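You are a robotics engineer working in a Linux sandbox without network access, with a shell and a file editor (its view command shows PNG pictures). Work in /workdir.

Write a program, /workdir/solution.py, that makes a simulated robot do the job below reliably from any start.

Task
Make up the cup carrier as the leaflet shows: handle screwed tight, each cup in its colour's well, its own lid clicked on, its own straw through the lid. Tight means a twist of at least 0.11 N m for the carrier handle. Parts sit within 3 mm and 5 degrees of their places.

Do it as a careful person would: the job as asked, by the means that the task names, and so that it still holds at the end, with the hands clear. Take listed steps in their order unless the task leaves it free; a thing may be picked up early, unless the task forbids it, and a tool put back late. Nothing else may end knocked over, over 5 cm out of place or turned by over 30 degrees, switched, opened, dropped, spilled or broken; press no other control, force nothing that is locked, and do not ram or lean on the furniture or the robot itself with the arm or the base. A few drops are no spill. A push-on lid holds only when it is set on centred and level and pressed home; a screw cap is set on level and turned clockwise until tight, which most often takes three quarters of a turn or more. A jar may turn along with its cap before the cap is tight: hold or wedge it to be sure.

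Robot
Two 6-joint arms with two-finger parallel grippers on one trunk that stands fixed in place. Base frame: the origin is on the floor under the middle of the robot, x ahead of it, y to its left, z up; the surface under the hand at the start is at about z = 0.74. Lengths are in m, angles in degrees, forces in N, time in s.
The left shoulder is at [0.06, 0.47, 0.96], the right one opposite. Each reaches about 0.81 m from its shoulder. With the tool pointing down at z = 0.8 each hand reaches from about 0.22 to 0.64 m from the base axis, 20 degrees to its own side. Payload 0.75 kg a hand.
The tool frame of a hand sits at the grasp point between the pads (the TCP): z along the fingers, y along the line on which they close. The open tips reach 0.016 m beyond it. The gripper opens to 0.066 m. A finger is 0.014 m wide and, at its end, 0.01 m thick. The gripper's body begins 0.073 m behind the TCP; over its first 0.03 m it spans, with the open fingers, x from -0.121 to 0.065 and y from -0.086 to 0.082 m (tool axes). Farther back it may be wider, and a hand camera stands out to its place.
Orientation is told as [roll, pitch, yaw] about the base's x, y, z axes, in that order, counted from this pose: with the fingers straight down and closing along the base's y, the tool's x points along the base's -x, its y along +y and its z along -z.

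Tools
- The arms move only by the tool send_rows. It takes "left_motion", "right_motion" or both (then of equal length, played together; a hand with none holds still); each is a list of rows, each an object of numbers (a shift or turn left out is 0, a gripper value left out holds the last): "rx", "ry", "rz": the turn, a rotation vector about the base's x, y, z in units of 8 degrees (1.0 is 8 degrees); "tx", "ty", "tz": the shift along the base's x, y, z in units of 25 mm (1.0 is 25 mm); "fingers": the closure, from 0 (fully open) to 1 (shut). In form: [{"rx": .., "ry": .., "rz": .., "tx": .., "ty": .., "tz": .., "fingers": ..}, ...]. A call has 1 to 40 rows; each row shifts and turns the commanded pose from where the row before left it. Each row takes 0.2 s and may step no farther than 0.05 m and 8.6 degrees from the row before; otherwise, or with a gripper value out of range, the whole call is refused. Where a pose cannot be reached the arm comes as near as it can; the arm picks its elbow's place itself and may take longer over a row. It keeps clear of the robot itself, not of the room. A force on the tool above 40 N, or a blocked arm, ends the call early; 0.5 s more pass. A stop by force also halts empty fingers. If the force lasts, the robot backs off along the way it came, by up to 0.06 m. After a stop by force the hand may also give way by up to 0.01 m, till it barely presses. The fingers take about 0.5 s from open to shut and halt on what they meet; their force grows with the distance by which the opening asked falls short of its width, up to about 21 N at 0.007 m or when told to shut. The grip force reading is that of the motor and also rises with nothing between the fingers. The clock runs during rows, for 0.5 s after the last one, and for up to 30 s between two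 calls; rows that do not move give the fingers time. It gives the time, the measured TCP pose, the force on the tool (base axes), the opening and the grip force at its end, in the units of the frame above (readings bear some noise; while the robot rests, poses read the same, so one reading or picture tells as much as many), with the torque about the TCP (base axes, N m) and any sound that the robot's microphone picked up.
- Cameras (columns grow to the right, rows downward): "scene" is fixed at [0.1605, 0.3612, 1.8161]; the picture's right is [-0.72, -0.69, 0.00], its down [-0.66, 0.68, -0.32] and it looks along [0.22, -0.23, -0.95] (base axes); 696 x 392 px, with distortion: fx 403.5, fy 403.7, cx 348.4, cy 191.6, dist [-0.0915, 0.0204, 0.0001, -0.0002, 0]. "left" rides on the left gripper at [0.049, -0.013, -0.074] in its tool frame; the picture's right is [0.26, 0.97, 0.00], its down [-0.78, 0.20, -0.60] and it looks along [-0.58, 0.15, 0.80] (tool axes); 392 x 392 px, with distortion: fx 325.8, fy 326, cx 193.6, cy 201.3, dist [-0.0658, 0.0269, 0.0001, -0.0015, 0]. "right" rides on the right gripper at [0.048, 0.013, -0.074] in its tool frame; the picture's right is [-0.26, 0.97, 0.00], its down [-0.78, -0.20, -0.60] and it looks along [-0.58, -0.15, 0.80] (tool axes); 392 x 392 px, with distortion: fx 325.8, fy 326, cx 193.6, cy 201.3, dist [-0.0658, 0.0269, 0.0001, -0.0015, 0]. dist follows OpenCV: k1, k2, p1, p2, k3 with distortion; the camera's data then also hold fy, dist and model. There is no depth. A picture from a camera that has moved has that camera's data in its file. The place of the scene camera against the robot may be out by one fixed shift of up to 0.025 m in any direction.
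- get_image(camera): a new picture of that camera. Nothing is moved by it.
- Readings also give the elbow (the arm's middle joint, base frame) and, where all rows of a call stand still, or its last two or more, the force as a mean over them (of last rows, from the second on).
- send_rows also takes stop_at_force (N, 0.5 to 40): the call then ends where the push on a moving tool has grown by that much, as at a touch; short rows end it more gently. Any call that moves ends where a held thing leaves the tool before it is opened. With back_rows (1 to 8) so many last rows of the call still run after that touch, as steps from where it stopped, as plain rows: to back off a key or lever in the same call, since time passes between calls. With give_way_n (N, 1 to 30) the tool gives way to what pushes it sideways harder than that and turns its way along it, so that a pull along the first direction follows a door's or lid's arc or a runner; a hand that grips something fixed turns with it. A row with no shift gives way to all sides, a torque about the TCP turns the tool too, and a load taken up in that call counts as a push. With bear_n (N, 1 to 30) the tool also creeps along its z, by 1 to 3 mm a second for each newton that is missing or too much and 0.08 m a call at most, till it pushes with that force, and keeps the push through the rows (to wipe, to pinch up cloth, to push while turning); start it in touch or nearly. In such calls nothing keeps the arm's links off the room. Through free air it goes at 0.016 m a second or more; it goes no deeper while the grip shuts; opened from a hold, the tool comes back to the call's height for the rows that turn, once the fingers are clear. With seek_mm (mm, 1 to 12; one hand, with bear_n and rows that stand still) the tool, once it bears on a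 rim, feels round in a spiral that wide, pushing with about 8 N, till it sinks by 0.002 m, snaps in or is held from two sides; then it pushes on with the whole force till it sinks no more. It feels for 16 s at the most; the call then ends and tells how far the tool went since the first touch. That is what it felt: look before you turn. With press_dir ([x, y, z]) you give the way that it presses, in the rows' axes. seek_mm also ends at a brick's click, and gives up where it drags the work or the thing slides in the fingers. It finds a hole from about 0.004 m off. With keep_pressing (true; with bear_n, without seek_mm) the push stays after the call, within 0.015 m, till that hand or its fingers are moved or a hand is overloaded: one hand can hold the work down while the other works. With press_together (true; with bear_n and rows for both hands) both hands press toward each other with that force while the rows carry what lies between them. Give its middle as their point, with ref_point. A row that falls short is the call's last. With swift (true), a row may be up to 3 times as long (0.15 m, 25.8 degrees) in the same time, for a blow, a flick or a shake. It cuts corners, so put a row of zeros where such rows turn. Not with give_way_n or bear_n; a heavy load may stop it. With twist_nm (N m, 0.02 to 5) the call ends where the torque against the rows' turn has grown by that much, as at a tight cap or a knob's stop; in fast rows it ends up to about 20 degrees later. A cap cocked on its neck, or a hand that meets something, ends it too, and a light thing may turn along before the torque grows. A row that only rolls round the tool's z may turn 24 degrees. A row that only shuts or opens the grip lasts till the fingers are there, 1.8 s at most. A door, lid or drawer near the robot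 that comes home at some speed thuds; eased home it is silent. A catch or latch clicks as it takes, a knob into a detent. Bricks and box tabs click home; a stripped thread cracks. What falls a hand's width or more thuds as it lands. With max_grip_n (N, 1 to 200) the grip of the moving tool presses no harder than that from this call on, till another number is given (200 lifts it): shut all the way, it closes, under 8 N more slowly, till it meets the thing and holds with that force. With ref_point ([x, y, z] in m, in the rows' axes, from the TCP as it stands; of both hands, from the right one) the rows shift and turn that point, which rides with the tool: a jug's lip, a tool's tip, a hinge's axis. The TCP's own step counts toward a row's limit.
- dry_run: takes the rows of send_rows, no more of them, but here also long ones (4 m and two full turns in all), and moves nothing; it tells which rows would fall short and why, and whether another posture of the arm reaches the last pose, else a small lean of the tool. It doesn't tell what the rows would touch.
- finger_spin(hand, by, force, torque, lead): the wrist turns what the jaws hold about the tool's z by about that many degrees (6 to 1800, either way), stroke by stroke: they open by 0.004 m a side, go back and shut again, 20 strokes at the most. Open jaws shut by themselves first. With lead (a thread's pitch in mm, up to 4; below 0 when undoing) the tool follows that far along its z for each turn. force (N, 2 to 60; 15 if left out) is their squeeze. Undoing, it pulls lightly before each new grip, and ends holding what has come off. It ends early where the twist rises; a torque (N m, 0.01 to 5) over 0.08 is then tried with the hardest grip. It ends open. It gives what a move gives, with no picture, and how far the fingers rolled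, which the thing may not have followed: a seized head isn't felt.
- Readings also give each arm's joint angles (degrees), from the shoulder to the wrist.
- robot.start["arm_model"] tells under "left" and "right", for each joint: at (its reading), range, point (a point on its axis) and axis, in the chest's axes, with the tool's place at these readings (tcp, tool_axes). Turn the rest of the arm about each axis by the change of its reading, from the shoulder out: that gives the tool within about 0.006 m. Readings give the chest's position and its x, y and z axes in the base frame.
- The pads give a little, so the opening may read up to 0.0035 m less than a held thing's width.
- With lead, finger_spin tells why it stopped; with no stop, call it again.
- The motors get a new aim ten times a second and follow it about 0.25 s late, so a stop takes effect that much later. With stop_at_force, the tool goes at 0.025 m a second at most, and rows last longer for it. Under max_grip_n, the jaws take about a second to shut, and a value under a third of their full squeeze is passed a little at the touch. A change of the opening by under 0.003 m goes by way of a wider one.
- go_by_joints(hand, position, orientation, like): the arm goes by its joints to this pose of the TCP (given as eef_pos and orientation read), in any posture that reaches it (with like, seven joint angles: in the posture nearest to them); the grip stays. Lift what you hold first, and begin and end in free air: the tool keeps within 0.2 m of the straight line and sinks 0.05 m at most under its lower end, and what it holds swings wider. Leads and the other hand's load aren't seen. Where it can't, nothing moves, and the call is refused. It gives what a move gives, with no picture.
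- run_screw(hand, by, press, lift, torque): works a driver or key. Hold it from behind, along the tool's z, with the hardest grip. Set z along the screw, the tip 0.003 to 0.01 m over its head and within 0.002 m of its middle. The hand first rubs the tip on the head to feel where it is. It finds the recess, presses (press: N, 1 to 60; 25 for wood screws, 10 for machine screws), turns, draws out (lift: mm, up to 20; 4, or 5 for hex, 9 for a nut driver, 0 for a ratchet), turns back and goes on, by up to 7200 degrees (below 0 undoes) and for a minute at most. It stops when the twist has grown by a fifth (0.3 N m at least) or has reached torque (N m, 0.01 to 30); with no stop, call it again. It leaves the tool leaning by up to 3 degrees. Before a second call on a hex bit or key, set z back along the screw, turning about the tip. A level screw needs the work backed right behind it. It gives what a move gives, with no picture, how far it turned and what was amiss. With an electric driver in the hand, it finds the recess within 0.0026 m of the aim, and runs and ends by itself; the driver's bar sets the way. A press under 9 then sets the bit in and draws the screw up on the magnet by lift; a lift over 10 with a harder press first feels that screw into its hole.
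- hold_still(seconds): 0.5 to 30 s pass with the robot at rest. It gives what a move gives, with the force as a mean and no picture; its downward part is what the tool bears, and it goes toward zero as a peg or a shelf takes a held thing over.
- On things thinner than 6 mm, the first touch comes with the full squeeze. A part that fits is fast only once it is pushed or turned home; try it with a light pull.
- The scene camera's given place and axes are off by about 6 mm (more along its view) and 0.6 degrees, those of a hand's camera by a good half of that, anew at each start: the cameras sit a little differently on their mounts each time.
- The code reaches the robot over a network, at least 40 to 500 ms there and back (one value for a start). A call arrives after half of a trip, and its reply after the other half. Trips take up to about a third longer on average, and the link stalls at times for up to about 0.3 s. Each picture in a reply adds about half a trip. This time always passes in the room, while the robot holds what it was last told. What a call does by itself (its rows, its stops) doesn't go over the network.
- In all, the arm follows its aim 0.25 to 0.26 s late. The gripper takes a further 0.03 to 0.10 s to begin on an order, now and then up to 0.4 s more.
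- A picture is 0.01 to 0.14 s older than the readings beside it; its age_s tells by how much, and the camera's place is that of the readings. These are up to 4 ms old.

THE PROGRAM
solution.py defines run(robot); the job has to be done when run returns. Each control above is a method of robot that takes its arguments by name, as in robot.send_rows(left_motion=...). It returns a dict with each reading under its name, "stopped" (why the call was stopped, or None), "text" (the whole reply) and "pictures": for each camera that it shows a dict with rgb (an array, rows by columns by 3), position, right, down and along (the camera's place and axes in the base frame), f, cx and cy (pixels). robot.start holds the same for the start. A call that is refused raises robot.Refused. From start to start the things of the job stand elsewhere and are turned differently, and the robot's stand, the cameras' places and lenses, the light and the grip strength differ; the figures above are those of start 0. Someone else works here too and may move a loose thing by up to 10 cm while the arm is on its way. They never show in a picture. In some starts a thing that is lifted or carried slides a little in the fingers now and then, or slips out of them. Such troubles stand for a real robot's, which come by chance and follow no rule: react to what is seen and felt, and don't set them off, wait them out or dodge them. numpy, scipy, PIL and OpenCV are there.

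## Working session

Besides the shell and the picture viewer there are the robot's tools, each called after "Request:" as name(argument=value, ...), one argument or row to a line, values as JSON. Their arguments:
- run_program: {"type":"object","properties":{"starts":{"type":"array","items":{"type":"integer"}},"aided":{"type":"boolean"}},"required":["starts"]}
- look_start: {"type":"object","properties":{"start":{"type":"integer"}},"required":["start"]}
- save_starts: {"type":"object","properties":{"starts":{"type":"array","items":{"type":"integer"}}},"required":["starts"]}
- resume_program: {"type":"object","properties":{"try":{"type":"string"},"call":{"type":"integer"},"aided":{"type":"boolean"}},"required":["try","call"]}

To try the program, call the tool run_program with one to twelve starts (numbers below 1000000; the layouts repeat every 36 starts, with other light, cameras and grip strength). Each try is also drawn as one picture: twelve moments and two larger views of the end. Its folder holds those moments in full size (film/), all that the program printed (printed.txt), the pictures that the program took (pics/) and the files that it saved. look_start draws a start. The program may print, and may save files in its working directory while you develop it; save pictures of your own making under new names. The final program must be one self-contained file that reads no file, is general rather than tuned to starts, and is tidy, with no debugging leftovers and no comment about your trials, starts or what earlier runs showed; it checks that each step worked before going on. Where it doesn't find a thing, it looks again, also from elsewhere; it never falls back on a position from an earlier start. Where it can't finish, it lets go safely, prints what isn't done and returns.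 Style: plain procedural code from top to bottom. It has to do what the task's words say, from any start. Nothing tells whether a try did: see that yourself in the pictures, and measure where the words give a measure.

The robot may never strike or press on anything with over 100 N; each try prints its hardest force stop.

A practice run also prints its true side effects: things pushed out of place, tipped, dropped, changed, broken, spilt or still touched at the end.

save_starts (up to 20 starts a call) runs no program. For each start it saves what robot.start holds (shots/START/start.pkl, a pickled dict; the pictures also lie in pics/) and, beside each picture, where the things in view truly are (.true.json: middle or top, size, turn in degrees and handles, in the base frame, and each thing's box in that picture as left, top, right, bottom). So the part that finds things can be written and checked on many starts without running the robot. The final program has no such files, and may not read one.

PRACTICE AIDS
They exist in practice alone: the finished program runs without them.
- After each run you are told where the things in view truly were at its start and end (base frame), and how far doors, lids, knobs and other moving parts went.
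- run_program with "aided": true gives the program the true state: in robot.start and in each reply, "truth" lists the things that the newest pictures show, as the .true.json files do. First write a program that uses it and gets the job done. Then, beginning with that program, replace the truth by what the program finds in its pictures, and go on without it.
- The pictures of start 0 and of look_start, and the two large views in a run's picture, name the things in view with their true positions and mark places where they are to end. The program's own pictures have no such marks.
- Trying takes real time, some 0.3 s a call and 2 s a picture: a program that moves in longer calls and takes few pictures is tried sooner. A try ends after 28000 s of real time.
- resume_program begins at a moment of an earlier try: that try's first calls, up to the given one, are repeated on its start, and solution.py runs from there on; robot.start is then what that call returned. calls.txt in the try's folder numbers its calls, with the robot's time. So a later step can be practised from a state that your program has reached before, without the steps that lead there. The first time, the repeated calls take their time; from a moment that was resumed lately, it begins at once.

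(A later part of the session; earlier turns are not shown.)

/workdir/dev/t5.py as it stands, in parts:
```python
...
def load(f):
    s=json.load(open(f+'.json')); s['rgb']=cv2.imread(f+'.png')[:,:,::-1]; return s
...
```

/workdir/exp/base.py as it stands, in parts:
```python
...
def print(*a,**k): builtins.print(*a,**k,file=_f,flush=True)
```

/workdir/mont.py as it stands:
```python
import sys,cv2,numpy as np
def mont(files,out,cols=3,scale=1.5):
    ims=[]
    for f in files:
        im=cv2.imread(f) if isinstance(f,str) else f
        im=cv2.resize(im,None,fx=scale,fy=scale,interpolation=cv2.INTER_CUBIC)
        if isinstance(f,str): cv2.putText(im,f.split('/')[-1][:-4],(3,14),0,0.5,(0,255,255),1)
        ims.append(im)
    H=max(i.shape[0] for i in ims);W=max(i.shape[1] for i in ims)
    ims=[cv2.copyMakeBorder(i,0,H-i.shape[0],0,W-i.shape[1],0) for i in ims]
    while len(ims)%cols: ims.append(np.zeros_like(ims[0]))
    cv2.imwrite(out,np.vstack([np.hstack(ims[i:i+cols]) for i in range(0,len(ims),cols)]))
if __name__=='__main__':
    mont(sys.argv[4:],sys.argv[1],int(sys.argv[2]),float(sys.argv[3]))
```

View /workdir/v/a.png

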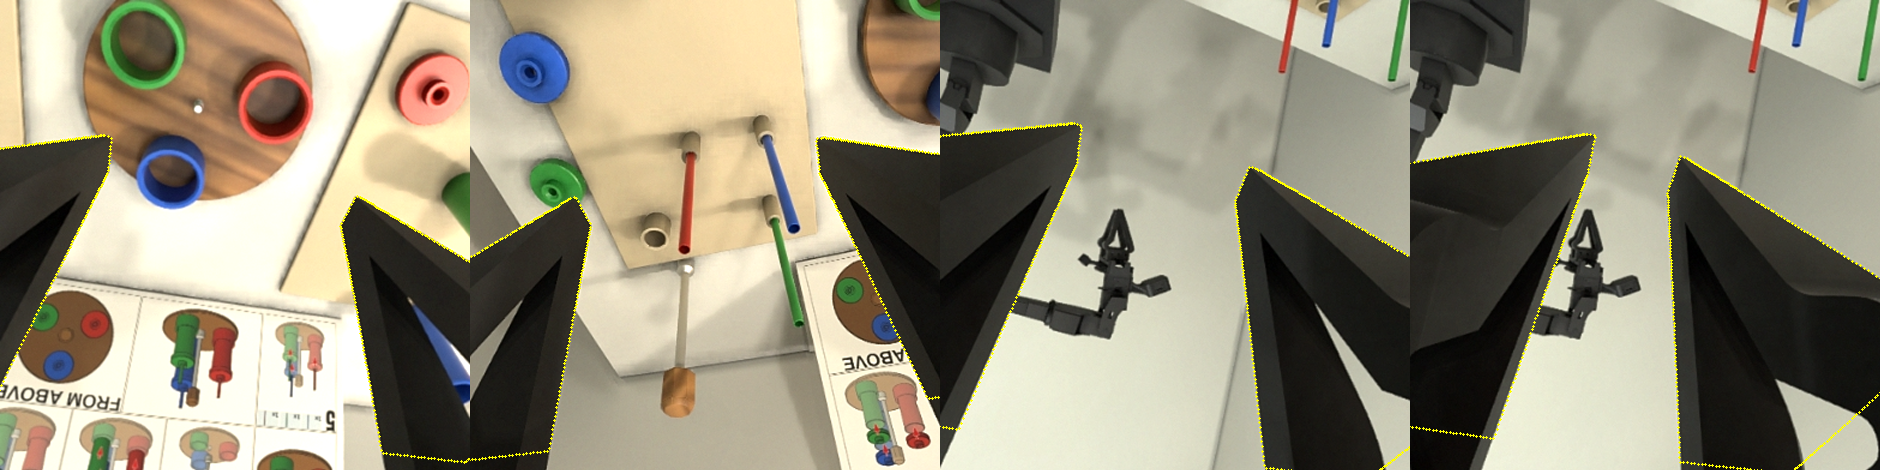

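```bash
cd /workdir; ls -la . exp dev runs; cat exp/base.py
```

```text
.:
total 56
drwxr-xr-x  9 agent agent 4096 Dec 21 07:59 .
drwxr-xr-x 22 root  root  4096 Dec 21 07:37 ..
drwxr-xr-x  2 agent agent 4096 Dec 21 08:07 dev
drwxr-xr-x  2 agent agent 4096 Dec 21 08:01 exp
-rw-r--r--  1 agent agent 1378 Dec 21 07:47 kin.py
-rw-r--r--  1 agent agent  735 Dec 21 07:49 mont.py
drwxr-xr-x  2 agent agent 4096 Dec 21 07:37 pics
drwxr-xr-x  9 agent agent 4096 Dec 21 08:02 runs
drwxr-xr-x 42 agent agent 4096 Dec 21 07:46 shots
-rw-r--r--  1 agent agent 6461 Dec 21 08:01 solution.py
drwxr-xr-x  3 agent agent 4096 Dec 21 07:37 start0
drwxr-xr-x  2 agent agent 4096 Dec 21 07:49 v

dev:
total 2852
drwxr-xr-x 2 agent agent    4096 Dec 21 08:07 .
drwxr-xr-x 9 agent agent    4096 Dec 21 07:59 ..
-rw-r--r-- 1 agent agent 2878115 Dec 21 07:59 cal1.pkl
-rw-r--r-- 1 agent agent    2093 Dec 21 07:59 t1.py
-rw-r--r-- 1 agent agent    3059 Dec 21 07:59 t2.py
-rw-r--r-- 1 agent agent     691 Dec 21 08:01 t3.py
-rw-r--r-- 1 agent agent    1998 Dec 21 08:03 t4.py
-rw-r--r-- 1 agent agent    3816 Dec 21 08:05 t5.py
-rw-r--r-- 1 agent agent    3359 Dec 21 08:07 t6.py
-rw-r--r-- 1 agent agent    6148 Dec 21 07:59 vis0.py

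exp:
total 36
drwxr-xr-x 2 agent agent 4096 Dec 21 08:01 .
drwxr-xr-x 9 agent agent 4096 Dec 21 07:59 ..
-rw-r--r-- 1 agent agent 4477 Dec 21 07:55 base.py
-rw-r--r-- 1 agent agent 1084 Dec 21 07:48 e1.py
-rw-r--r-- 1 agent agent 1294 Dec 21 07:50 e2.py
-rw-r--r-- 1 agent agent 2513 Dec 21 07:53 e3.py
-rw-r--r-- 1 agent agent 1824 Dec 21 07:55 e4.py
-rw-r--r-- 1 agent agent 1984 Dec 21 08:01 e5.py

runs:
total 36
drwxr-xr-x 9 agent agent 4096 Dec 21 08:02 .
drwxr-xr-x 9 agent agent 4096 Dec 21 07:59 ..
drwxr-xr-x 3 agent agent 4096 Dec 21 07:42 002_start1
drwxr-xr-x 4 agent agent 4096 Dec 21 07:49 004_start9
drwxr-xr-x 4 agent agent 4096 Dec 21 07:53 005_start26
drwxr-xr-x 4 agent agent 4096 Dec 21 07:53 005_start7
drwxr-xr-x 4 agent agent 4096 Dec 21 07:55 006_start3
drwxr-xr-x 4 agent agent 4096 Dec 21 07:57 007_start3
drwxr-xr-x 4 agent agent 4096 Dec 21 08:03 008_start3
import numpy as np, pickle, time, os
from scipy.spatial.transform import Rotation as Rot
def rot(axis,a):
    c,s=np.cos(a),np.sin(a)
    if axis==0: return np.array([[1,0,0],[0,c,-s],[0,s,c]])
    if axis==1: return np.array([[c,0,s],[0,1,0],[-s,0,c]])
    return np.array([[c,-s,0],[s,c,0],[0,0,1]])
R0=np.diag([-1.,1,-1])
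D=np.radians
def ori2R(o): return Rot.from_euler('xyz',o,degrees=True).as_matrix()@R0
def R2ori(R): return list(Rot.from_matrix(R@R0).as_euler('xyz',degrees=True))
def qof(r,h):
    a=np.radians(r[h+'_joint angles']); s=-1 if h=='left' else 1
    return np.array([s*a[0],a[1],a[3],s*a[4],a[5],s*a[6]])
def fk(h,q,L=0.1997):
    p=np.array([0.06,0.47 if h=='left' else -0.47,0.96])
    R=rot(2,q[0])@rot(1,q[1]); p=p+R@[0.06,0,0.3]
    R=R@rot(1,q[2]); p=p+R@[0,0,0.3]
    R=R@rot(2,q[3])@rot(1,q[4])@rot(2,q[5]); p=p+R@[0,0,L]
    return p,R
def toolR(az,tilt,roll):
    return rot(2,D(az))@rot(1,D(180-tilt))@rot(2,D(roll))
LOG=[]; CMD={}; ST={}
def call(robot,name,**k):
    t=time.time(); r=getattr(robot,name)(**k); dt=time.time()-t
    LOG.append((name,k,r))
    if 'left_eef_pos' in r: ST['r']=r
    print(len(LOG),name,'real %.1f'%dt,'t',r.get('time_s'),list(r.get('pictures',{})),r.get('stopped'))
    return r
def init(robot):
    ST['r']=robot.start; LOG.append(('start',{},robot.start))
    for h in ('left','right'): CMD[h]=(np.array(robot.start[h+'_eef_pos']),ori2R(robot.start[h+'_orientation']))
def rows_to(h,p,R,n):
    p0,Ra=CMD[h]; d=(np.array(p)-p0)/n/0.025; w=Rot.from_matrix(R@Ra.T).as_rotvec(degrees=True)/n/8
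    CMD[h]=(np.array(p,float),R)
    return [dict(tx=d[0],ty=d[1],tz=d[2],rx=w[0],ry=w[1],rz=w[2]) for _ in range(n)]
def go(robot,step=0.03,fingers=None,extra={},**t):
    n=1
    for h,(p,R) in t.items():
        n=max(n,int(np.ceil(np.linalg.norm(np.array(p)-CMD[h][0])/step)),int(np.ceil(np.degrees(Rot.from_matrix(R@CMD[h][1].T).magnitude())/7)))
    k={h+'_motion':rows_to(h,p,R,n) for h,(p,R) in t.items()}
    if fingers is not None:
        for v in k.values():
            for row in v: row['fingers']=fingers
    r=call(robot,'send_rows',**k,**extra)
    for h in t:
        print('   ',h,'err mm',((np.array(r[h+'_eef_pos'])-CMD[h][0])*1000).round(1),'deg',Rot.from_matrix(ori2R(r[h+'_orientation'])@CMD[h][1].T).as_rotvec(degrees=True).round(1),'F',r[h+'_contact_force'],'T',r[h+'_torque'],'gap',r[h+'_finger_gap'],'q',r[h+'_joint angles'])
    return r
def save(): pickle.dump(LOG,open('log.pkl','wb'))
LO=D([-175,-104,2,-175,-105,-175]); HI=D([175,70,178,175,126,175])
def ik(h,p,R,like=None):
    W=np.array(p)-0.1997*R[:,2]-[0.06,0.47 if h=='left' else -0.47,0.96]
    q0=np.arctan2(W[1],W[0]); r=np.hypot(W[0],W[1]); d=np.hypot(r,W[2]); a=np.hypot(.06,.3); b=.3; off=np.arctan2(.06,.3)
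    if d>a+b-0.003: return None
    e=np.arccos((d*d-a*a-b*b)/(2*a*b)); s=np.arctan2(r,W[2])-np.arctan2(b*np.sin(e),a+b*np.cos(e))
    q1=s-off; q2=e+off
    M=(rot(2,q0)@rot(1,q1+q2)).T@R
    q4=np.arccos(M[2,2]); q3=np.arctan2(M[1,2],M[0,2]); q5=np.arctan2(M[2,1],-M[2,0])
    q=np.array([q0,q1,q2,q3,q4,q5])
    return q if (q>LO).all() and (q<HI).all() else None
def goq(robot,fingers=None,**t):
    paths={}; n=1
    for h,q in t.items():
        qa=ik(h,*CMD[h])
        if qa is None: qa=qof(ST['r'],h)
        paths[h]=(qa,q)
        P=[fk(h,qa+(q-qa)*u) for u in np.linspace(0,1,11)]
        n=max(n,int(np.ceil(10*max(np.linalg.norm(a[0]-b[0]) for a,b in zip(P,P[1:]))/0.04)),int(np.ceil(10*max(np.degrees(Rot.from_matrix(a[1]@b[1].T).magnitude()) for a,b in zip(P,P[1:]))/7.5)))
    k={h+'_motion':[rows_to(h,*fk(h,qa+(q-qa)*(i+1)/n),1)[0] for i in range(n)] for h,(qa,q) in paths.items()}
    if fingers is not None:
        for v in k.values():
            for row in v: row['fingers']=fingers
    for i in range(0,n,40): r=call(robot,'send_rows',**{a:b[i:i+40] for a,b in k.items()})
    for h in t:
        print('   ',h,'err mm',((np.array(r[h+'_eef_pos'])-CMD[h][0])*1000).round(1),'dq',np.degrees(qof(r,h)-t[h]).round(1),'F',r[h+'_contact_force'],'q',np.degrees(qof(r,h)).round())
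    return r
def camT(h):
    s=1 if h=='left' else -1
    return np.array([0.0487,-0.0127*s,-0.0745]),np.array([[0.257*s,0.9664,0],[-0.775,0.206*s,-0.598],[-0.578,0.153*s,0.802]]).T
def lookpose(h,R,target,dist):
    c,Rc=camT(h); return np.array(target)-dist*(R@Rc)[:,2]-R@c,R
import builtins
_f=open('log.txt','w') if os.path.exists('.link') else None
def print(*a,**k): builtins.print(*a,**k,file=_f,flush=True)
```

```bash
cd /workdir; cat dev/vis0.py; cat dev/t6.py
```

```text
import numpy as np, cv2, pickle, json, sys
from scipy.spatial.transform import Rotation as Rot
sys.path.insert(0,'/workdir')
exec(open('/workdir/exp/base.py').read())
RED,GREEN,BLUE,WOOD,DARK=1,2,3,4,5
def white(rgb):
    px=cv2.resize(rgb,None,fx=.25,fy=.25,interpolation=cv2.INTER_AREA).reshape(-1,3).astype(np.float32)
    px=px[px.max(1)>50]; c=np.log(px[:,[0,2]]/px[:,1:2].clip(1)+1e-3)
    c=c[(np.abs(c[:,0])<.25)&(np.abs(c[:,1]+.05)<.25)]
    m=np.array([np.median(c[:,0]),np.percentile(c[:,1],70)])
    for _ in range(5): m=np.median(c[np.linalg.norm(c-m,axis=1)<.06],0)
    return np.exp([-m[0],0,-m[1]]).astype(np.float32)
def prepare(shot,gain):
    rgb=shot['rgb'].astype(np.float32)*gain
    s=cv2.GaussianBlur(rgb,(0,0),.6)+4
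    u=np.log(s[...,0]/s[...,1]); v=np.log(s[...,2]/s[...,1])
    lab=np.zeros(u.shape,np.uint8)
    lab[s.max(2)<42]=DARK
    lab[(u>.17)&(v<-.12)]=WOOD
    lab[(u>.25)&(v>-.33*u-.02)]=RED
    lab[(u<-.17)&(v<-.1)]=GREEN
    lab[(v>.22)&(u<.1)]=BLUE
    return dict(rgb=rgb,lab=lab,f=np.array([shot['f'],shot['fy']]),c=np.array([shot['cx'],shot['cy']]),dist=np.array(shot['dist']))
def pix(pic,P):
    x=P[...,:2]/P[...,2:]; k1,k2,p1,p2,_=pic['dist']; r=(x*x).sum(-1,keepdims=True); a,b=x[...,:1],x[...,1:]
    return (x*(1+r*(k1+k2*r))+np.concatenate([2*p1*a*b+p2*(r+2*a*a),p1*(r+2*b*b)+2*p2*a*b],-1))*pic['f']+pic['c']
def frame(R,p):
    T=np.eye(4); T[:3,:3]=R; T[:3,3]=p; return T
def inv(T): return frame(T[:3,:3].T,-T[:3,:3].T@T[:3,3])
def put(T,P): return P@T[:3,:3].T+T[:3,3]
def twist(x): return frame(cv2.Rodrigues(np.array(x[3:],float))[0],x[:3])
def camframe(s):
    U,_,V=np.linalg.svd(np.array([s['right'],s['down'],s['along']]).T); return frame(U@V,s['position'])
ANG=np.arange(64)*np.pi/32
def solid(colour,prof,x=0,y=0,n=64,ph=0):
    a=np.arange(n)*2*np.pi/n+ph
    return dict(colour=colour,pts=np.vstack([np.c_[x+r*np.cos(a),y+r*np.sin(a),np.full(n,z)] for z,r in prof]))
def outline(pic,T,parts,step=3):
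    hulls=[];out=[]
    for part in parts:
        P=put(T,part['pts']); x=(P[:,:2]/P[:,2:]*pic['f']).astype(np.float32)
        i=cv2.convexHull(x,returnPoints=False)[:,0]; hulls.append((i,x[i]))
    for k,part in enumerate(parts):
        i,x=hulls[k]; e=np.roll(x,-1,0)-x; l=np.linalg.norm(e,axis=1)+1e-9; cum=np.r_[0,np.cumsum(l)]
        s=np.arange(step/2,cum[-1],step); j=np.searchsorted(cum,s)-1; w=((s-cum[j])/l[j])[:,None]
        P=part['pts'][i[j]]*(1-w)+part['pts'][i[(j+1)%len(i)]]*w
        n=np.c_[e[j,1],-e[j,0]]/l[j,None]
        Q=put(T,P); q=Q[:,:2]/Q[:,2:]*pic['f']; ok=np.ones(len(P),bool)
        for m,(_,y) in enumerate(hulls):
            if m==k or parts[m].get('under'): continue
            f=np.roll(y,-1,0)-y; f/=np.linalg.norm(f,axis=1,keepdims=True)+1e-9; nn=np.c_[f[:,1],-f[:,0]]
            ok&=(q@nn.T-(y*nn).sum(1)).max(1)>2
        out.append((P[ok],n[ok],np.full(ok.sum(),part['colour']),np.full(ok.sum(),k),i[j][ok],i[(j+1)%len(i)][ok],w[ok]))
    return [np.concatenate(a) for a in zip(*out)]
def edges(pic,uv,n,colour,reach):
    t=np.arange(-reach-3,reach+3.01,.5); g=(uv[:,None]+t[None,:,None]*n[:,None]).astype(np.float32)
    c=cv2.remap(pic['rgb'],g[...,0],g[...,1],cv2.INTER_CUBIC); lab=cv2.remap(pic['lab'],g[...,0],g[...,1],cv2.INTER_NEAREST,borderValue=DARK)
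    m=len(t)-12; sl=lambda a,o:a[:,6+o:6+o+m]
    mine=(lab==colour[:,None])*1.; dark=(lab==DARK)*1.
    side=(sl(mine,-2)+sl(mine,-3)+sl(mine,-4)-sl(mine,3)-sl(mine,4)-sl(mine,5))/3
    free=colour[:,None]==0
    side=np.where(free,1,side)
    grad=np.linalg.norm(c[:,2:]-c[:,:-2],axis=2); grad=np.pad(grad,((0,0),(1,1)))
    peak=(sl(grad,0)>=sl(grad,-1))&(sl(grad,0)>sl(grad,1))
    score=peak*(side>.5)*(sl(dark,5)*sl(dark,6)==0)*side*np.sqrt(sl(grad,0))*np.exp(-.5*(t[6:-6]/reach)**2)
    b=score.argmax(1); r=np.arange(len(b)); g0,g1,g2=grad[r,b+5],grad[r,b+6],grad[r,b+7]
    off=t[b+6]+.25*(g0-g2)/np.minimum(g0-2*g1+g2,-1e-6)
    return uv+n*off[:,None],(score[r,b]>0)&(g1>4)
def jac(pic,T,P,n):
    Q=put(T,P); a=n*pic['f']/Q[:,2:]; d=np.c_[a,-(a*Q[:,:2]).sum(1)/Q[:,2]]@T[:3,:3]
    return np.c_[d,np.cross(P,d)]
def track(pic,T,parts,reaches=(10,6,4,2.5,2.5),prior=1/np.array([.02,.02,.02,.1,.1,.1])):
    for reach in reaches:
        o=outline(pic,T,parts); P,n,col=o[:3]
        e,ok=edges(pic,pix(pic,put(T,P)),n,col,reach); P,n,e=P[ok],n[ok],e[ok]
        for it in range(3):
            r=((pix(pic,put(T,P))-e)*n).sum(1); J=jac(pic,T,P,n); w=1/(1+(r/max(.4,reach/(4+4*it)))**2)
            T=T@twist(-np.linalg.solve(J.T@(J*w[:,None])+np.diag(prior**2),J.T@(w*r)))
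    return T,dict(P=P,n=n,e=e,r=r,w=w,share=ok.mean(),ids=[a[ok] for a in o[3:]])
def coarse(pic,T,parts,reach=50):
    H,W=pic['lab'].shape; tot=0
    for colour in {p['colour'] for p in parts}-{0}:
        m=np.zeros((H,W),np.uint8)
        for p in parts:
            if p['colour']==colour: cv2.fillConvexPoly(m,cv2.convexHull(pix(pic,put(T,p['pts'])).round().astype(np.int32)),1)
        t=m*1.6-.6*cv2.dilate(m,np.ones((9,9),np.uint8))
        tot=tot+cv2.matchTemplate(cv2.copyMakeBorder((pic['lab']==colour).astype(np.float32),*[reach]*4,0),t.astype(np.float32),cv2.TM_CCORR)/np.sqrt(m.sum()+1)
    dy,dx=np.array(np.unravel_index(tot.argmax(),tot.shape))-reach
    c=T[:3,3]/T[2,3]; d=c+[dx/pic['f'][0],dy/pic['f'][1],0]
    w=np.cross(c,d)/np.linalg.norm(c)/np.linalg.norm(d)
    return twist(np.r_[0,0,0,w])@T
def draw(pic,T,parts,fit=None,s=3):
    im=cv2.resize(pic['rgb'].clip(0,255).astype(np.uint8)[:,:,::-1],None,fx=s,fy=s,interpolation=cv2.INTER_CUBIC)
    for u in pix(pic,put(T,outline(pic,T,parts)[0])): cv2.circle(im,tuple(((u+.5)*s-.5).round().astype(int)),1,(0,255,255),-1)
    if fit:
        for u in fit['e']: cv2.circle(im,tuple(((u+.5)*s-.5).round().astype(int)),1,(255,0,255),-1)
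    return im
def carrier(g):
    th,ro,top=g[:3]
    d=solid(WOOD,[(0,.097),(th,.097)]); d['under']=1
    return [d]+[solid(c,[(th,ro),(top,ro)],*g[3+2*i:5+2*i]) for i,c in enumerate((RED,GREEN,BLUE))]
def shots(log):
    last=None
    for name,k,r in log:
        if 'left_eef_pos' in r: last=r
        if name=='get_image': yield k['camera'],r['pictures'][k['camera']],last
from vis0 import *
from mont import mont
from scipy.optimize import least_squares
np.set_printoptions(linewidth=200,suppress=True)
def finger(g,gap,s):
    z0,a0,t0,a1,d1,t1,x0,x1,d0=g
    return dict(colour=0,pts=np.array([[x0+i*a0,s*(gap/2+y),z0] for i in (-1,1) for y in (d0,t0)]+[[x1+i*a1,s*(gap/2+y),-.04] for i in (-1,1) for y in (d1,t1)]))
items=[]
for s in range(0,40):
    st=pickle.load(open(f'/workdir/shots/{s}/start.pkl','rb'))
    for h in ('left','right'): items.append([(h,prepare(st['pictures'][h],np.ones(3,np.float32)),st[h+'_finger_gap'])])
log=pickle.load(open('/workdir/runs/007_start3/log.pkl','rb'))
items.append([('left',prepare(s,np.ones(3,np.float32)),r['left_finger_gap']) for c,s,r in list(shots(log))[7:15]])
def M(h):
    p,R=camT(h); U,_,V=np.linalg.svd(R); return inv(frame(U@V,p))
def dark_edges(pic,uv,n,reach):
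    t=np.arange(-reach-3,reach+3.01,.5); g=(uv[:,None]+t[None,:,None]*n[:,None]).astype(np.float32)
    c=cv2.remap(pic['rgb'].max(2),g[...,0],g[...,1],cv2.INTER_CUBIC,borderMode=cv2.BORDER_REPLICATE)
    grad=np.pad(c[:,2:]-c[:,:-2],((0,0),(1,1))); m=len(t)-12; sl=lambda a,o:a[:,6+o:6+o+m]
    score=(sl(grad,0)>=sl(grad,-1))*(sl(grad,0)>sl(grad,1))*(sl(c,-5)<62)*(sl(c,5)>sl(c,-5)+25)*sl(grad,0)
    b=score.argmax(1); r=np.arange(len(b)); g0,g1,g2=grad[r,b+5],grad[r,b+6],grad[r,b+7]
    return uv+n*(t[b+6]+.25*(g0-g2)/np.minimum(g0-2*g1+g2,-1e-6))[:,None],(score[r,b]>0)&(uv>3).all(1)&(uv<388).all(1)
g=np.array([.016,.003,.002,.024,.002,.023,0,0,0]); X=np.zeros((len(items),6)); pr=np.r_[[.002]*3,[.004]*3]
for rnd,reach in enumerate([30,25,20,15,10,6,4,3,3,3]):
    H=np.diag(1/np.array([.0001]+[.004]*8)**2); b=np.zeros(9); red=[]
    for i,it in enumerate(items):
        obs=[]
        for h,pic,gap in it:
            T=M(h)@twist(X[i]); parts=[finger(g,gap,s) for s in (1,-1)]
            P,n,col,k,i0,i1,w=outline(pic,T,parts,5); e,ok=dark_edges(pic,pix(pic,put(T,P)),n,reach); ok&=P[:,2]>-.022
            obs.append((h,pic,gap,n[ok],e[ok],k[ok],i0[ok],i1[ok],w[ok]))
        def res(x,gg):
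            o=[]
            for h,pic,gap,n,e,k,i0,i1,w in obs:
                A=np.array([finger(gg,gap,s)['pts'] for s in (1,-1)]); o.append(((pix(pic,put(M(h)@twist(x),A[k,i0]*(1-w)+A[k,i1]*w))-e)*n).sum(1))
            return np.concatenate(o)
        r=res(X[i],g); w=np.sqrt(1/(1+(r/(reach/4))**2))/2
        Jx=np.vstack([np.array([(res(X[i]+v*1e-5,g)-r)/1e-5*w for v in np.eye(6)]).T,np.diag(1/pr)]); Jg=np.vstack([np.array([(res(X[i],g+v*1e-5)-r)/1e-5*w for v in np.eye(9)]).T,np.zeros((6,9))]); r0=np.r_[r*w,X[i]/pr]
        Q,_=np.linalg.qr(Jx); Jp=Jg-Q@(Q.T@Jg); H+=Jp.T@Jp; b+=Jp.T@r0; red.append((Jx,Jg,r0,np.median(np.abs(r))))
    dg=-np.linalg.solve(H,b) if rnd>0 else 0*g; g=g+dg
    for i,(Jx,Jg,r0,_) in enumerate(red): X[i]-=np.linalg.lstsq(Jx,r0+Jg@dg,rcond=None)[0]
    print((g*1e3).round(2),np.median([a[3] for a in red]).round(2),np.max([a[3] for a in red]).round(2))
for o in (0,1): print((X[o:80:2].mean(0)*1e3).round(2),(X[o:80:2].std(0)*1e3).round(2))
print('start7',(X[14:16]*1e3).round(1),'start26',(X[52:54]*1e3).round(1),(X[[6,80]]*1e3).round(1))
ims=[]
for i,j in ((0,0),(1,0),(80,4),(80,7)):
    h,pic,gap=items[i][j]; pic=dict(pic,rgb=pic['rgb']*1.7); ims.append(draw(pic,M(h)@twist(X[i]),[finger(g,gap,s) for s in (1,-1)],None,1.2))
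mont(ims,'/workdir/v/a.png',4,1)
```

View /workdir/start0/pics/000_scene.png

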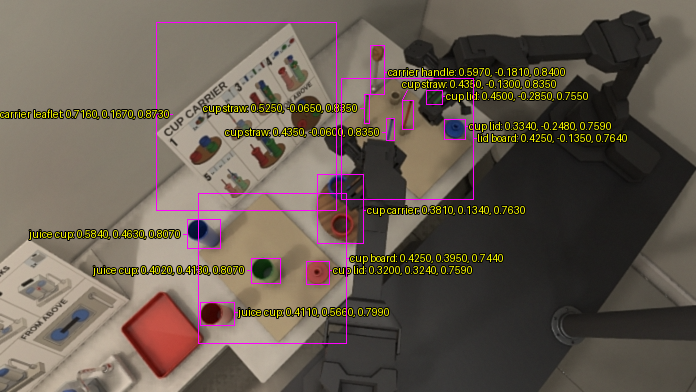

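```bash
cd /workdir; cat mont.py; ls runs/006_start3/pics | head -50; python3 - <<'E'
import json,glob
for s in range(36):
    T={}
    for c in ('scene','left','right'):
        d=json.load(open(f'shots/{s}/pics/000_{c}.true.json'))
        if s==0 and c=='scene': print(json.dumps(d)[:900])
E
```

```text
import sys,cv2,numpy as np
def mont(files,out,cols=3,scale=1.5):
    ims=[]
    for f in files:
        im=cv2.imread(f) if isinstance(f,str) else f
        im=cv2.resize(im,None,fx=scale,fy=scale,interpolation=cv2.INTER_CUBIC)
        if isinstance(f,str): cv2.putText(im,f.split('/')[-1][:-4],(3,14),0,0.5,(0,255,255),1)
        ims.append(im)
    H=max(i.shape[0] for i in ims);W=max(i.shape[1] for i in ims)
    ims=[cv2.copyMakeBorder(i,0,H-i.shape[0],0,W-i.shape[1],0) for i in ims]
    while len(ims)%cols: ims.append(np.zeros_like(ims[0]))
    cv2.imwrite(out,np.vstack([np.hstack(ims[i:i+cols]) for i in range(0,len(ims),cols)]))
if __name__=='__main__':
    mont(sys.argv[4:],sys.argv[1],int(sys.argv[2]),float(sys.argv[3]))
000_left.json
000_left.png
000_right.json
000_right.png
000_scene.json
000_scene.png
006_left.json
006_left.png
009_left.json
009_left.png
013_left.json
013_left.png
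018_left.json
018_left.png
021_left.json
021_left.png
026_left.json
026_left.png
030_left.json
030_left.png
033_left.json
033_left.png
037_left.json
037_left.png
040_left.json
040_left.png
044_left.json
044_left.png
050_right.json
050_right.png
054_right.json
054_right.png
057_right.json
057_right.png
{"time_s": 0.0, "things": [{"name": "cup carrier", "centre": [0.381, 0.134, 0.763], "size": [0.194, 0.194, 0.046], "yaw": -100.0, "tilt": 0, "foot_top_z": [0.74, 0.786], "box": [317, 174, 363, 243]}, {"name": "juice cup", "centre": [0.411, 0.566, 0.799], "size": [0.052, 0.052, 0.118], "yaw": 2.0, "tilt": 0, "foot_top_z": [0.74, 0.858], "box": [200, 302, 234, 325]}, {"name": "cup straw", "centre": [0.435, -0.13, 0.835], "size": [0.008, 0.008, 0.175], "yaw": -90.0, "tilt": 0, "foot_top_z": [0.748, 0.923], "box": [402, 100, 413, 129]}, {"name": "juice cup", "centre": [0.402, 0.413, 0.807], "size": [0.052, 0.052, 0.118], "yaw": -179.0, "tilt": 0, "foot_top_z": [0.748, 0.866], "box": [251, 258, 280, 283]}, {"name": "cup straw", "centre": [0.525, -0.065, 0.835], "size": [0.008, 0.008, 0.175], "yaw": -90.0, "tilt": 0, "foot_top_z": [0.748, 0.923], "box": [364, 94, 369, 123]}, {"name": "juice cu
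```

```bash
cd /workdir; python3 mont.py v/a.png 5 0.95 runs/006_start3/pics/0{06,09,13,18,21,26,30,33,37,40,44}_left.png runs/006_start3/pics/05*_right.png; python3 - <<'E'
import json,glob
import numpy as np
short={'cup carrier':'CAR','carrier handle':'H','juice cup':'cup','cup lid':'lid','cup straw':'st','lid board':'LB','cup board':'CB','carrier leaflet':'LF','scrap tray':'tray'}
for s in range(36):
    T={}
    for c in ('scene','left','right'):
        d=json.load(open(f'shots/{s}/pics/000_{c}.true.json'))
        for t in d['things']: T[(t['name'],tuple(t['centre']))]=t
    o=[]
    for k in sorted(T):
        t=T[k]; n=short.get(t['name'],t['name'])
        if n in('st','tray','CB','LF'): continue
        x,y,z=t['centre']
        o.append(f"{n}({x*1e3:.0f},{y*1e3:.0f}"+(f",y{t['yaw']:.0f}" if n in('CAR',) or (n=='cup' and t['tilt']>20) else '')+(f",t{t['tilt']:.0f}" if t['tilt']>2 else '')+")")
    print(s,' '.join(o))
E
```

```text
0 H(597,-181) CAR(381,134,y-100) lid(320,324) lid(334,-248) lid(450,-285,t8) cup(402,413) cup(411,566) cup(584,463) LB(425,-135)
1 H(538,-203) CAR(436,-14,y-86) lid(332,256) lid(425,-397) lid(507,-331) cup(487,161) cup(496,297) cup(587,428,y-174,t73) LB(475,-285)
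2 H(582,-383) CAR(468,41,y-98) lid(362,-174,t16) lid(471,-183) lid(526,272) cup(552,362) cup(676,476) cup(773,365,y100,t88) LB(525,-235)
3 H(523,171) CAR(363,138,y81) lid(284,474) lid(307,-57) lid(417,-227) cup(407,466) cup(499,463) cup(530,338) LB(421,-134)
4 H(566,-57) CAR(414,110,y-89) lid(347,474) lid(375,-123) lid(407,-263,t13) cup(380,330) cup(525,302) cup(632,378) LB(425,-135)
5 H(541,-93) CAR(486,134,y116) lid(328,-280,t9) lid(425,-110) lid(539,410) cup(428,337) cup(430,419) cup(605,588,y1,t71) LB(475,-135)
6 H(535,-463) CAR(491,-9,y-99) lid(312,-201,t16) lid(335,275) lid(629,-281) cup(476,359) cup(536,204) cup(587,306) LB(475,-285)
7 H(478,-349) CAR(374,80,y-104) lid(284,-212) lid(350,323) lid(385,-245) cup(337,473) cup(436,476) cup(560,346) LB(374,-184)
8 H(587,-190) CAR(429,66,y-86) lid(317,-300,t10) lid(402,386) lid(407,-309,t15) cup(425,264) cup(542,531,y-167,t72) cup(578,340) LB(475,-185)
9 H(630,-123) CAR(460,-20,y-90) lid(327,-304) lid(399,291) lid(420,-210) filter hood(540,805) fresh cartridge(540,768) fresh cartridge(540,842) cup(460,426,y-159,t88) cup(533,288) cup(552,160) LB(475,-285)
10 H(499,-273) CAR(529,82,y-101) lid(360,-171,t15) lid(402,-293) lid(402,388) cup(472,282) cup(572,529,y-54,t73) cup(582,350)
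11 H(546,39) CAR(480,237,y-83) lid(318,490) lid(353,-55) lid(417,-163,t11) cup(496,548) cup(524,641) cup(631,537) LB(479,-29)
12 H(441,79) CAR(429,232,y-84) lid(362,406) lid(378,-175,t8) lid(561,-165,t11) cup(536,428) cup(577,578) cup(758,491) LB(480,-30)
13 H(577,-291) CAR(435,86,y-94) lid(338,332) lid(414,-226) lid(548,-209) cup(431,523,y-154,t88) cup(522,276) cup(768,337) LB(481,-182)
14 H(561,-340) CAR(588,27,y172) lid(388,-160) lid(420,264) lid(469,-336) filter hood(590,855) fresh cartridge(590,818) fresh cartridge(590,892) cup(558,190) cup(644,229) cup(655,483,y-173,t72) LB(530,-235)
15 H(396,-36) CAR(444,172,y-96) lid(292,-208,t11) lid(314,418) lid(561,-213,t10) cup(462,633,y-172,t72) cup(491,388) cup(711,491) LB(425,-75)
16 H(531,-253) CAR(447,-19,y-87) lid(360,329) lid(522,-400) lid(596,-300) cup(485,215) cup(619,371) cup(704,316) LB(476,-282)
17 H(728,-247) CAR(504,67,y-98) lid(371,259) lid(427,-204) lid(561,-321,t11) cup(456,430) cup(554,284) cup(619,524,y-176,t88) LB(525,-185)
18 H(411,-163) CAR(442,193,y-99) lid(281,-88) lid(295,372) lid(579,-99,t15) cup(399,635,y-26,t72) cup(502,553) cup(657,453,y-78,t88) LB(416,-78)
19 H(690,-291) CAR(439,13,y-94) lid(332,-320) lid(357,217) lid(407,-240) cup(514,375) cup(533,234) cup(709,342,y-88,t88) LB(475,-285)
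20 H(518,-237) CAR(483,96,y-79) lid(346,-116) lid(389,268) lid(577,-334) cup(479,436) cup(509,330) cup(697,362) LB(478,-180)
21 H(507,-349) CAR(506,-34,y-94) lid(338,-418,t11) lid(382,340) lid(422,-201) filter hood(540,805) fresh cartridge(540,768) fresh cartridge(540,842) cup(440,162) cup(613,254) cup(627,332) LB(475,-285)
22 H(484,-187) CAR(452,22,y-96) lid(341,-262) lid(447,-322) cup(443,320) cup(614,272) cup(653,353) LB(425,-235)
23 H(581,-155) CAR(460,-20,y-90) lid(430,-234) lid(466,367,t11) lid(518,-322) cup(484,271) cup(597,167) cup(683,231,y84,t88) LB(479,-272)
24 H(506,-363) CAR(493,86,y-86) lid(309,308,t16) lid(328,-312,t10) lid(365,-116) cup(479,371) cup(536,264) cup(593,410) LB(475,-185)
25 H(368,1) CAR(452,189,y-85) lid(281,-13) lid(284,-165) lid(329,434) cup(413,382) cup(519,592) cup(550,443) LB(425,-85)
26 H(423,-169) CAR(365,119,y-78) lid(300,-101) lid(307,309) lid(362,-271,t11) cup(388,510) cup(479,346) cup(496,539) LB(425,-135)
27 H(578,-224) CAR(414,120,y-88) lid(319,468) lid(343,-173) lid(502,-204) cup(451,325) cup(464,473) cup(616,414)
28 H(552,-215) CAR(469,54,y-90) lid(331,339) lid(451,-251) lid(650,-255,t11) cup(469,491) cup(479,350) cup(615,462)
29 H(710,-73) CAR(497,191,y-87) lid(338,386) lid(351,-151) lid(398,-5) cup(456,386) cup(487,505) cup(544,642,y-25,t70) LB(475,-85)
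30 H(409,-146) CAR(452,73,y-77) lid(312,-100,t16) lid(420,-347) lid(445,479,t11) cup(409,384) cup(444,310) cup(539,448) LB(475,-185)
31 H(494,-347) CAR(431,21,y-101) lid(288,305) lid(304,-383,t8) lid(571,-312) cup(376,299) cup(433,209) cup(459,388) LB(425,-235)
32 H(755,-245) CAR(483,-14,y-95) lid(317,-343) lid(335,-246) lid(479,356) cup(568,328) cup(610,231) cup(712,428,y-70,t88) LB(475,-285)
33 H(531,-68) CAR(452,134,y-95) lid(344,394) lid(359,-259,t13) lid(428,-92) cup(481,390) cup(503,467) cup(734,397) LB(482,-125)
34 H(569,-391) CAR(490,-10,y73) lid(312,-304) lid(331,198) lid(489,-398,t15) cup(400,425,y7,t88) cup(450,225) cup(564,249) LB(469,-272)
35 H(606,-307) CAR(476,26,y-107) lid(342,-377,t9) lid(448,-380,t9) lid(583,207) filter hood(540,855) fresh cartridge(540,818) fresh cartridge(540,892) cup(412,386) cup(560,330) cup(579,411) water filter(535,834)
```

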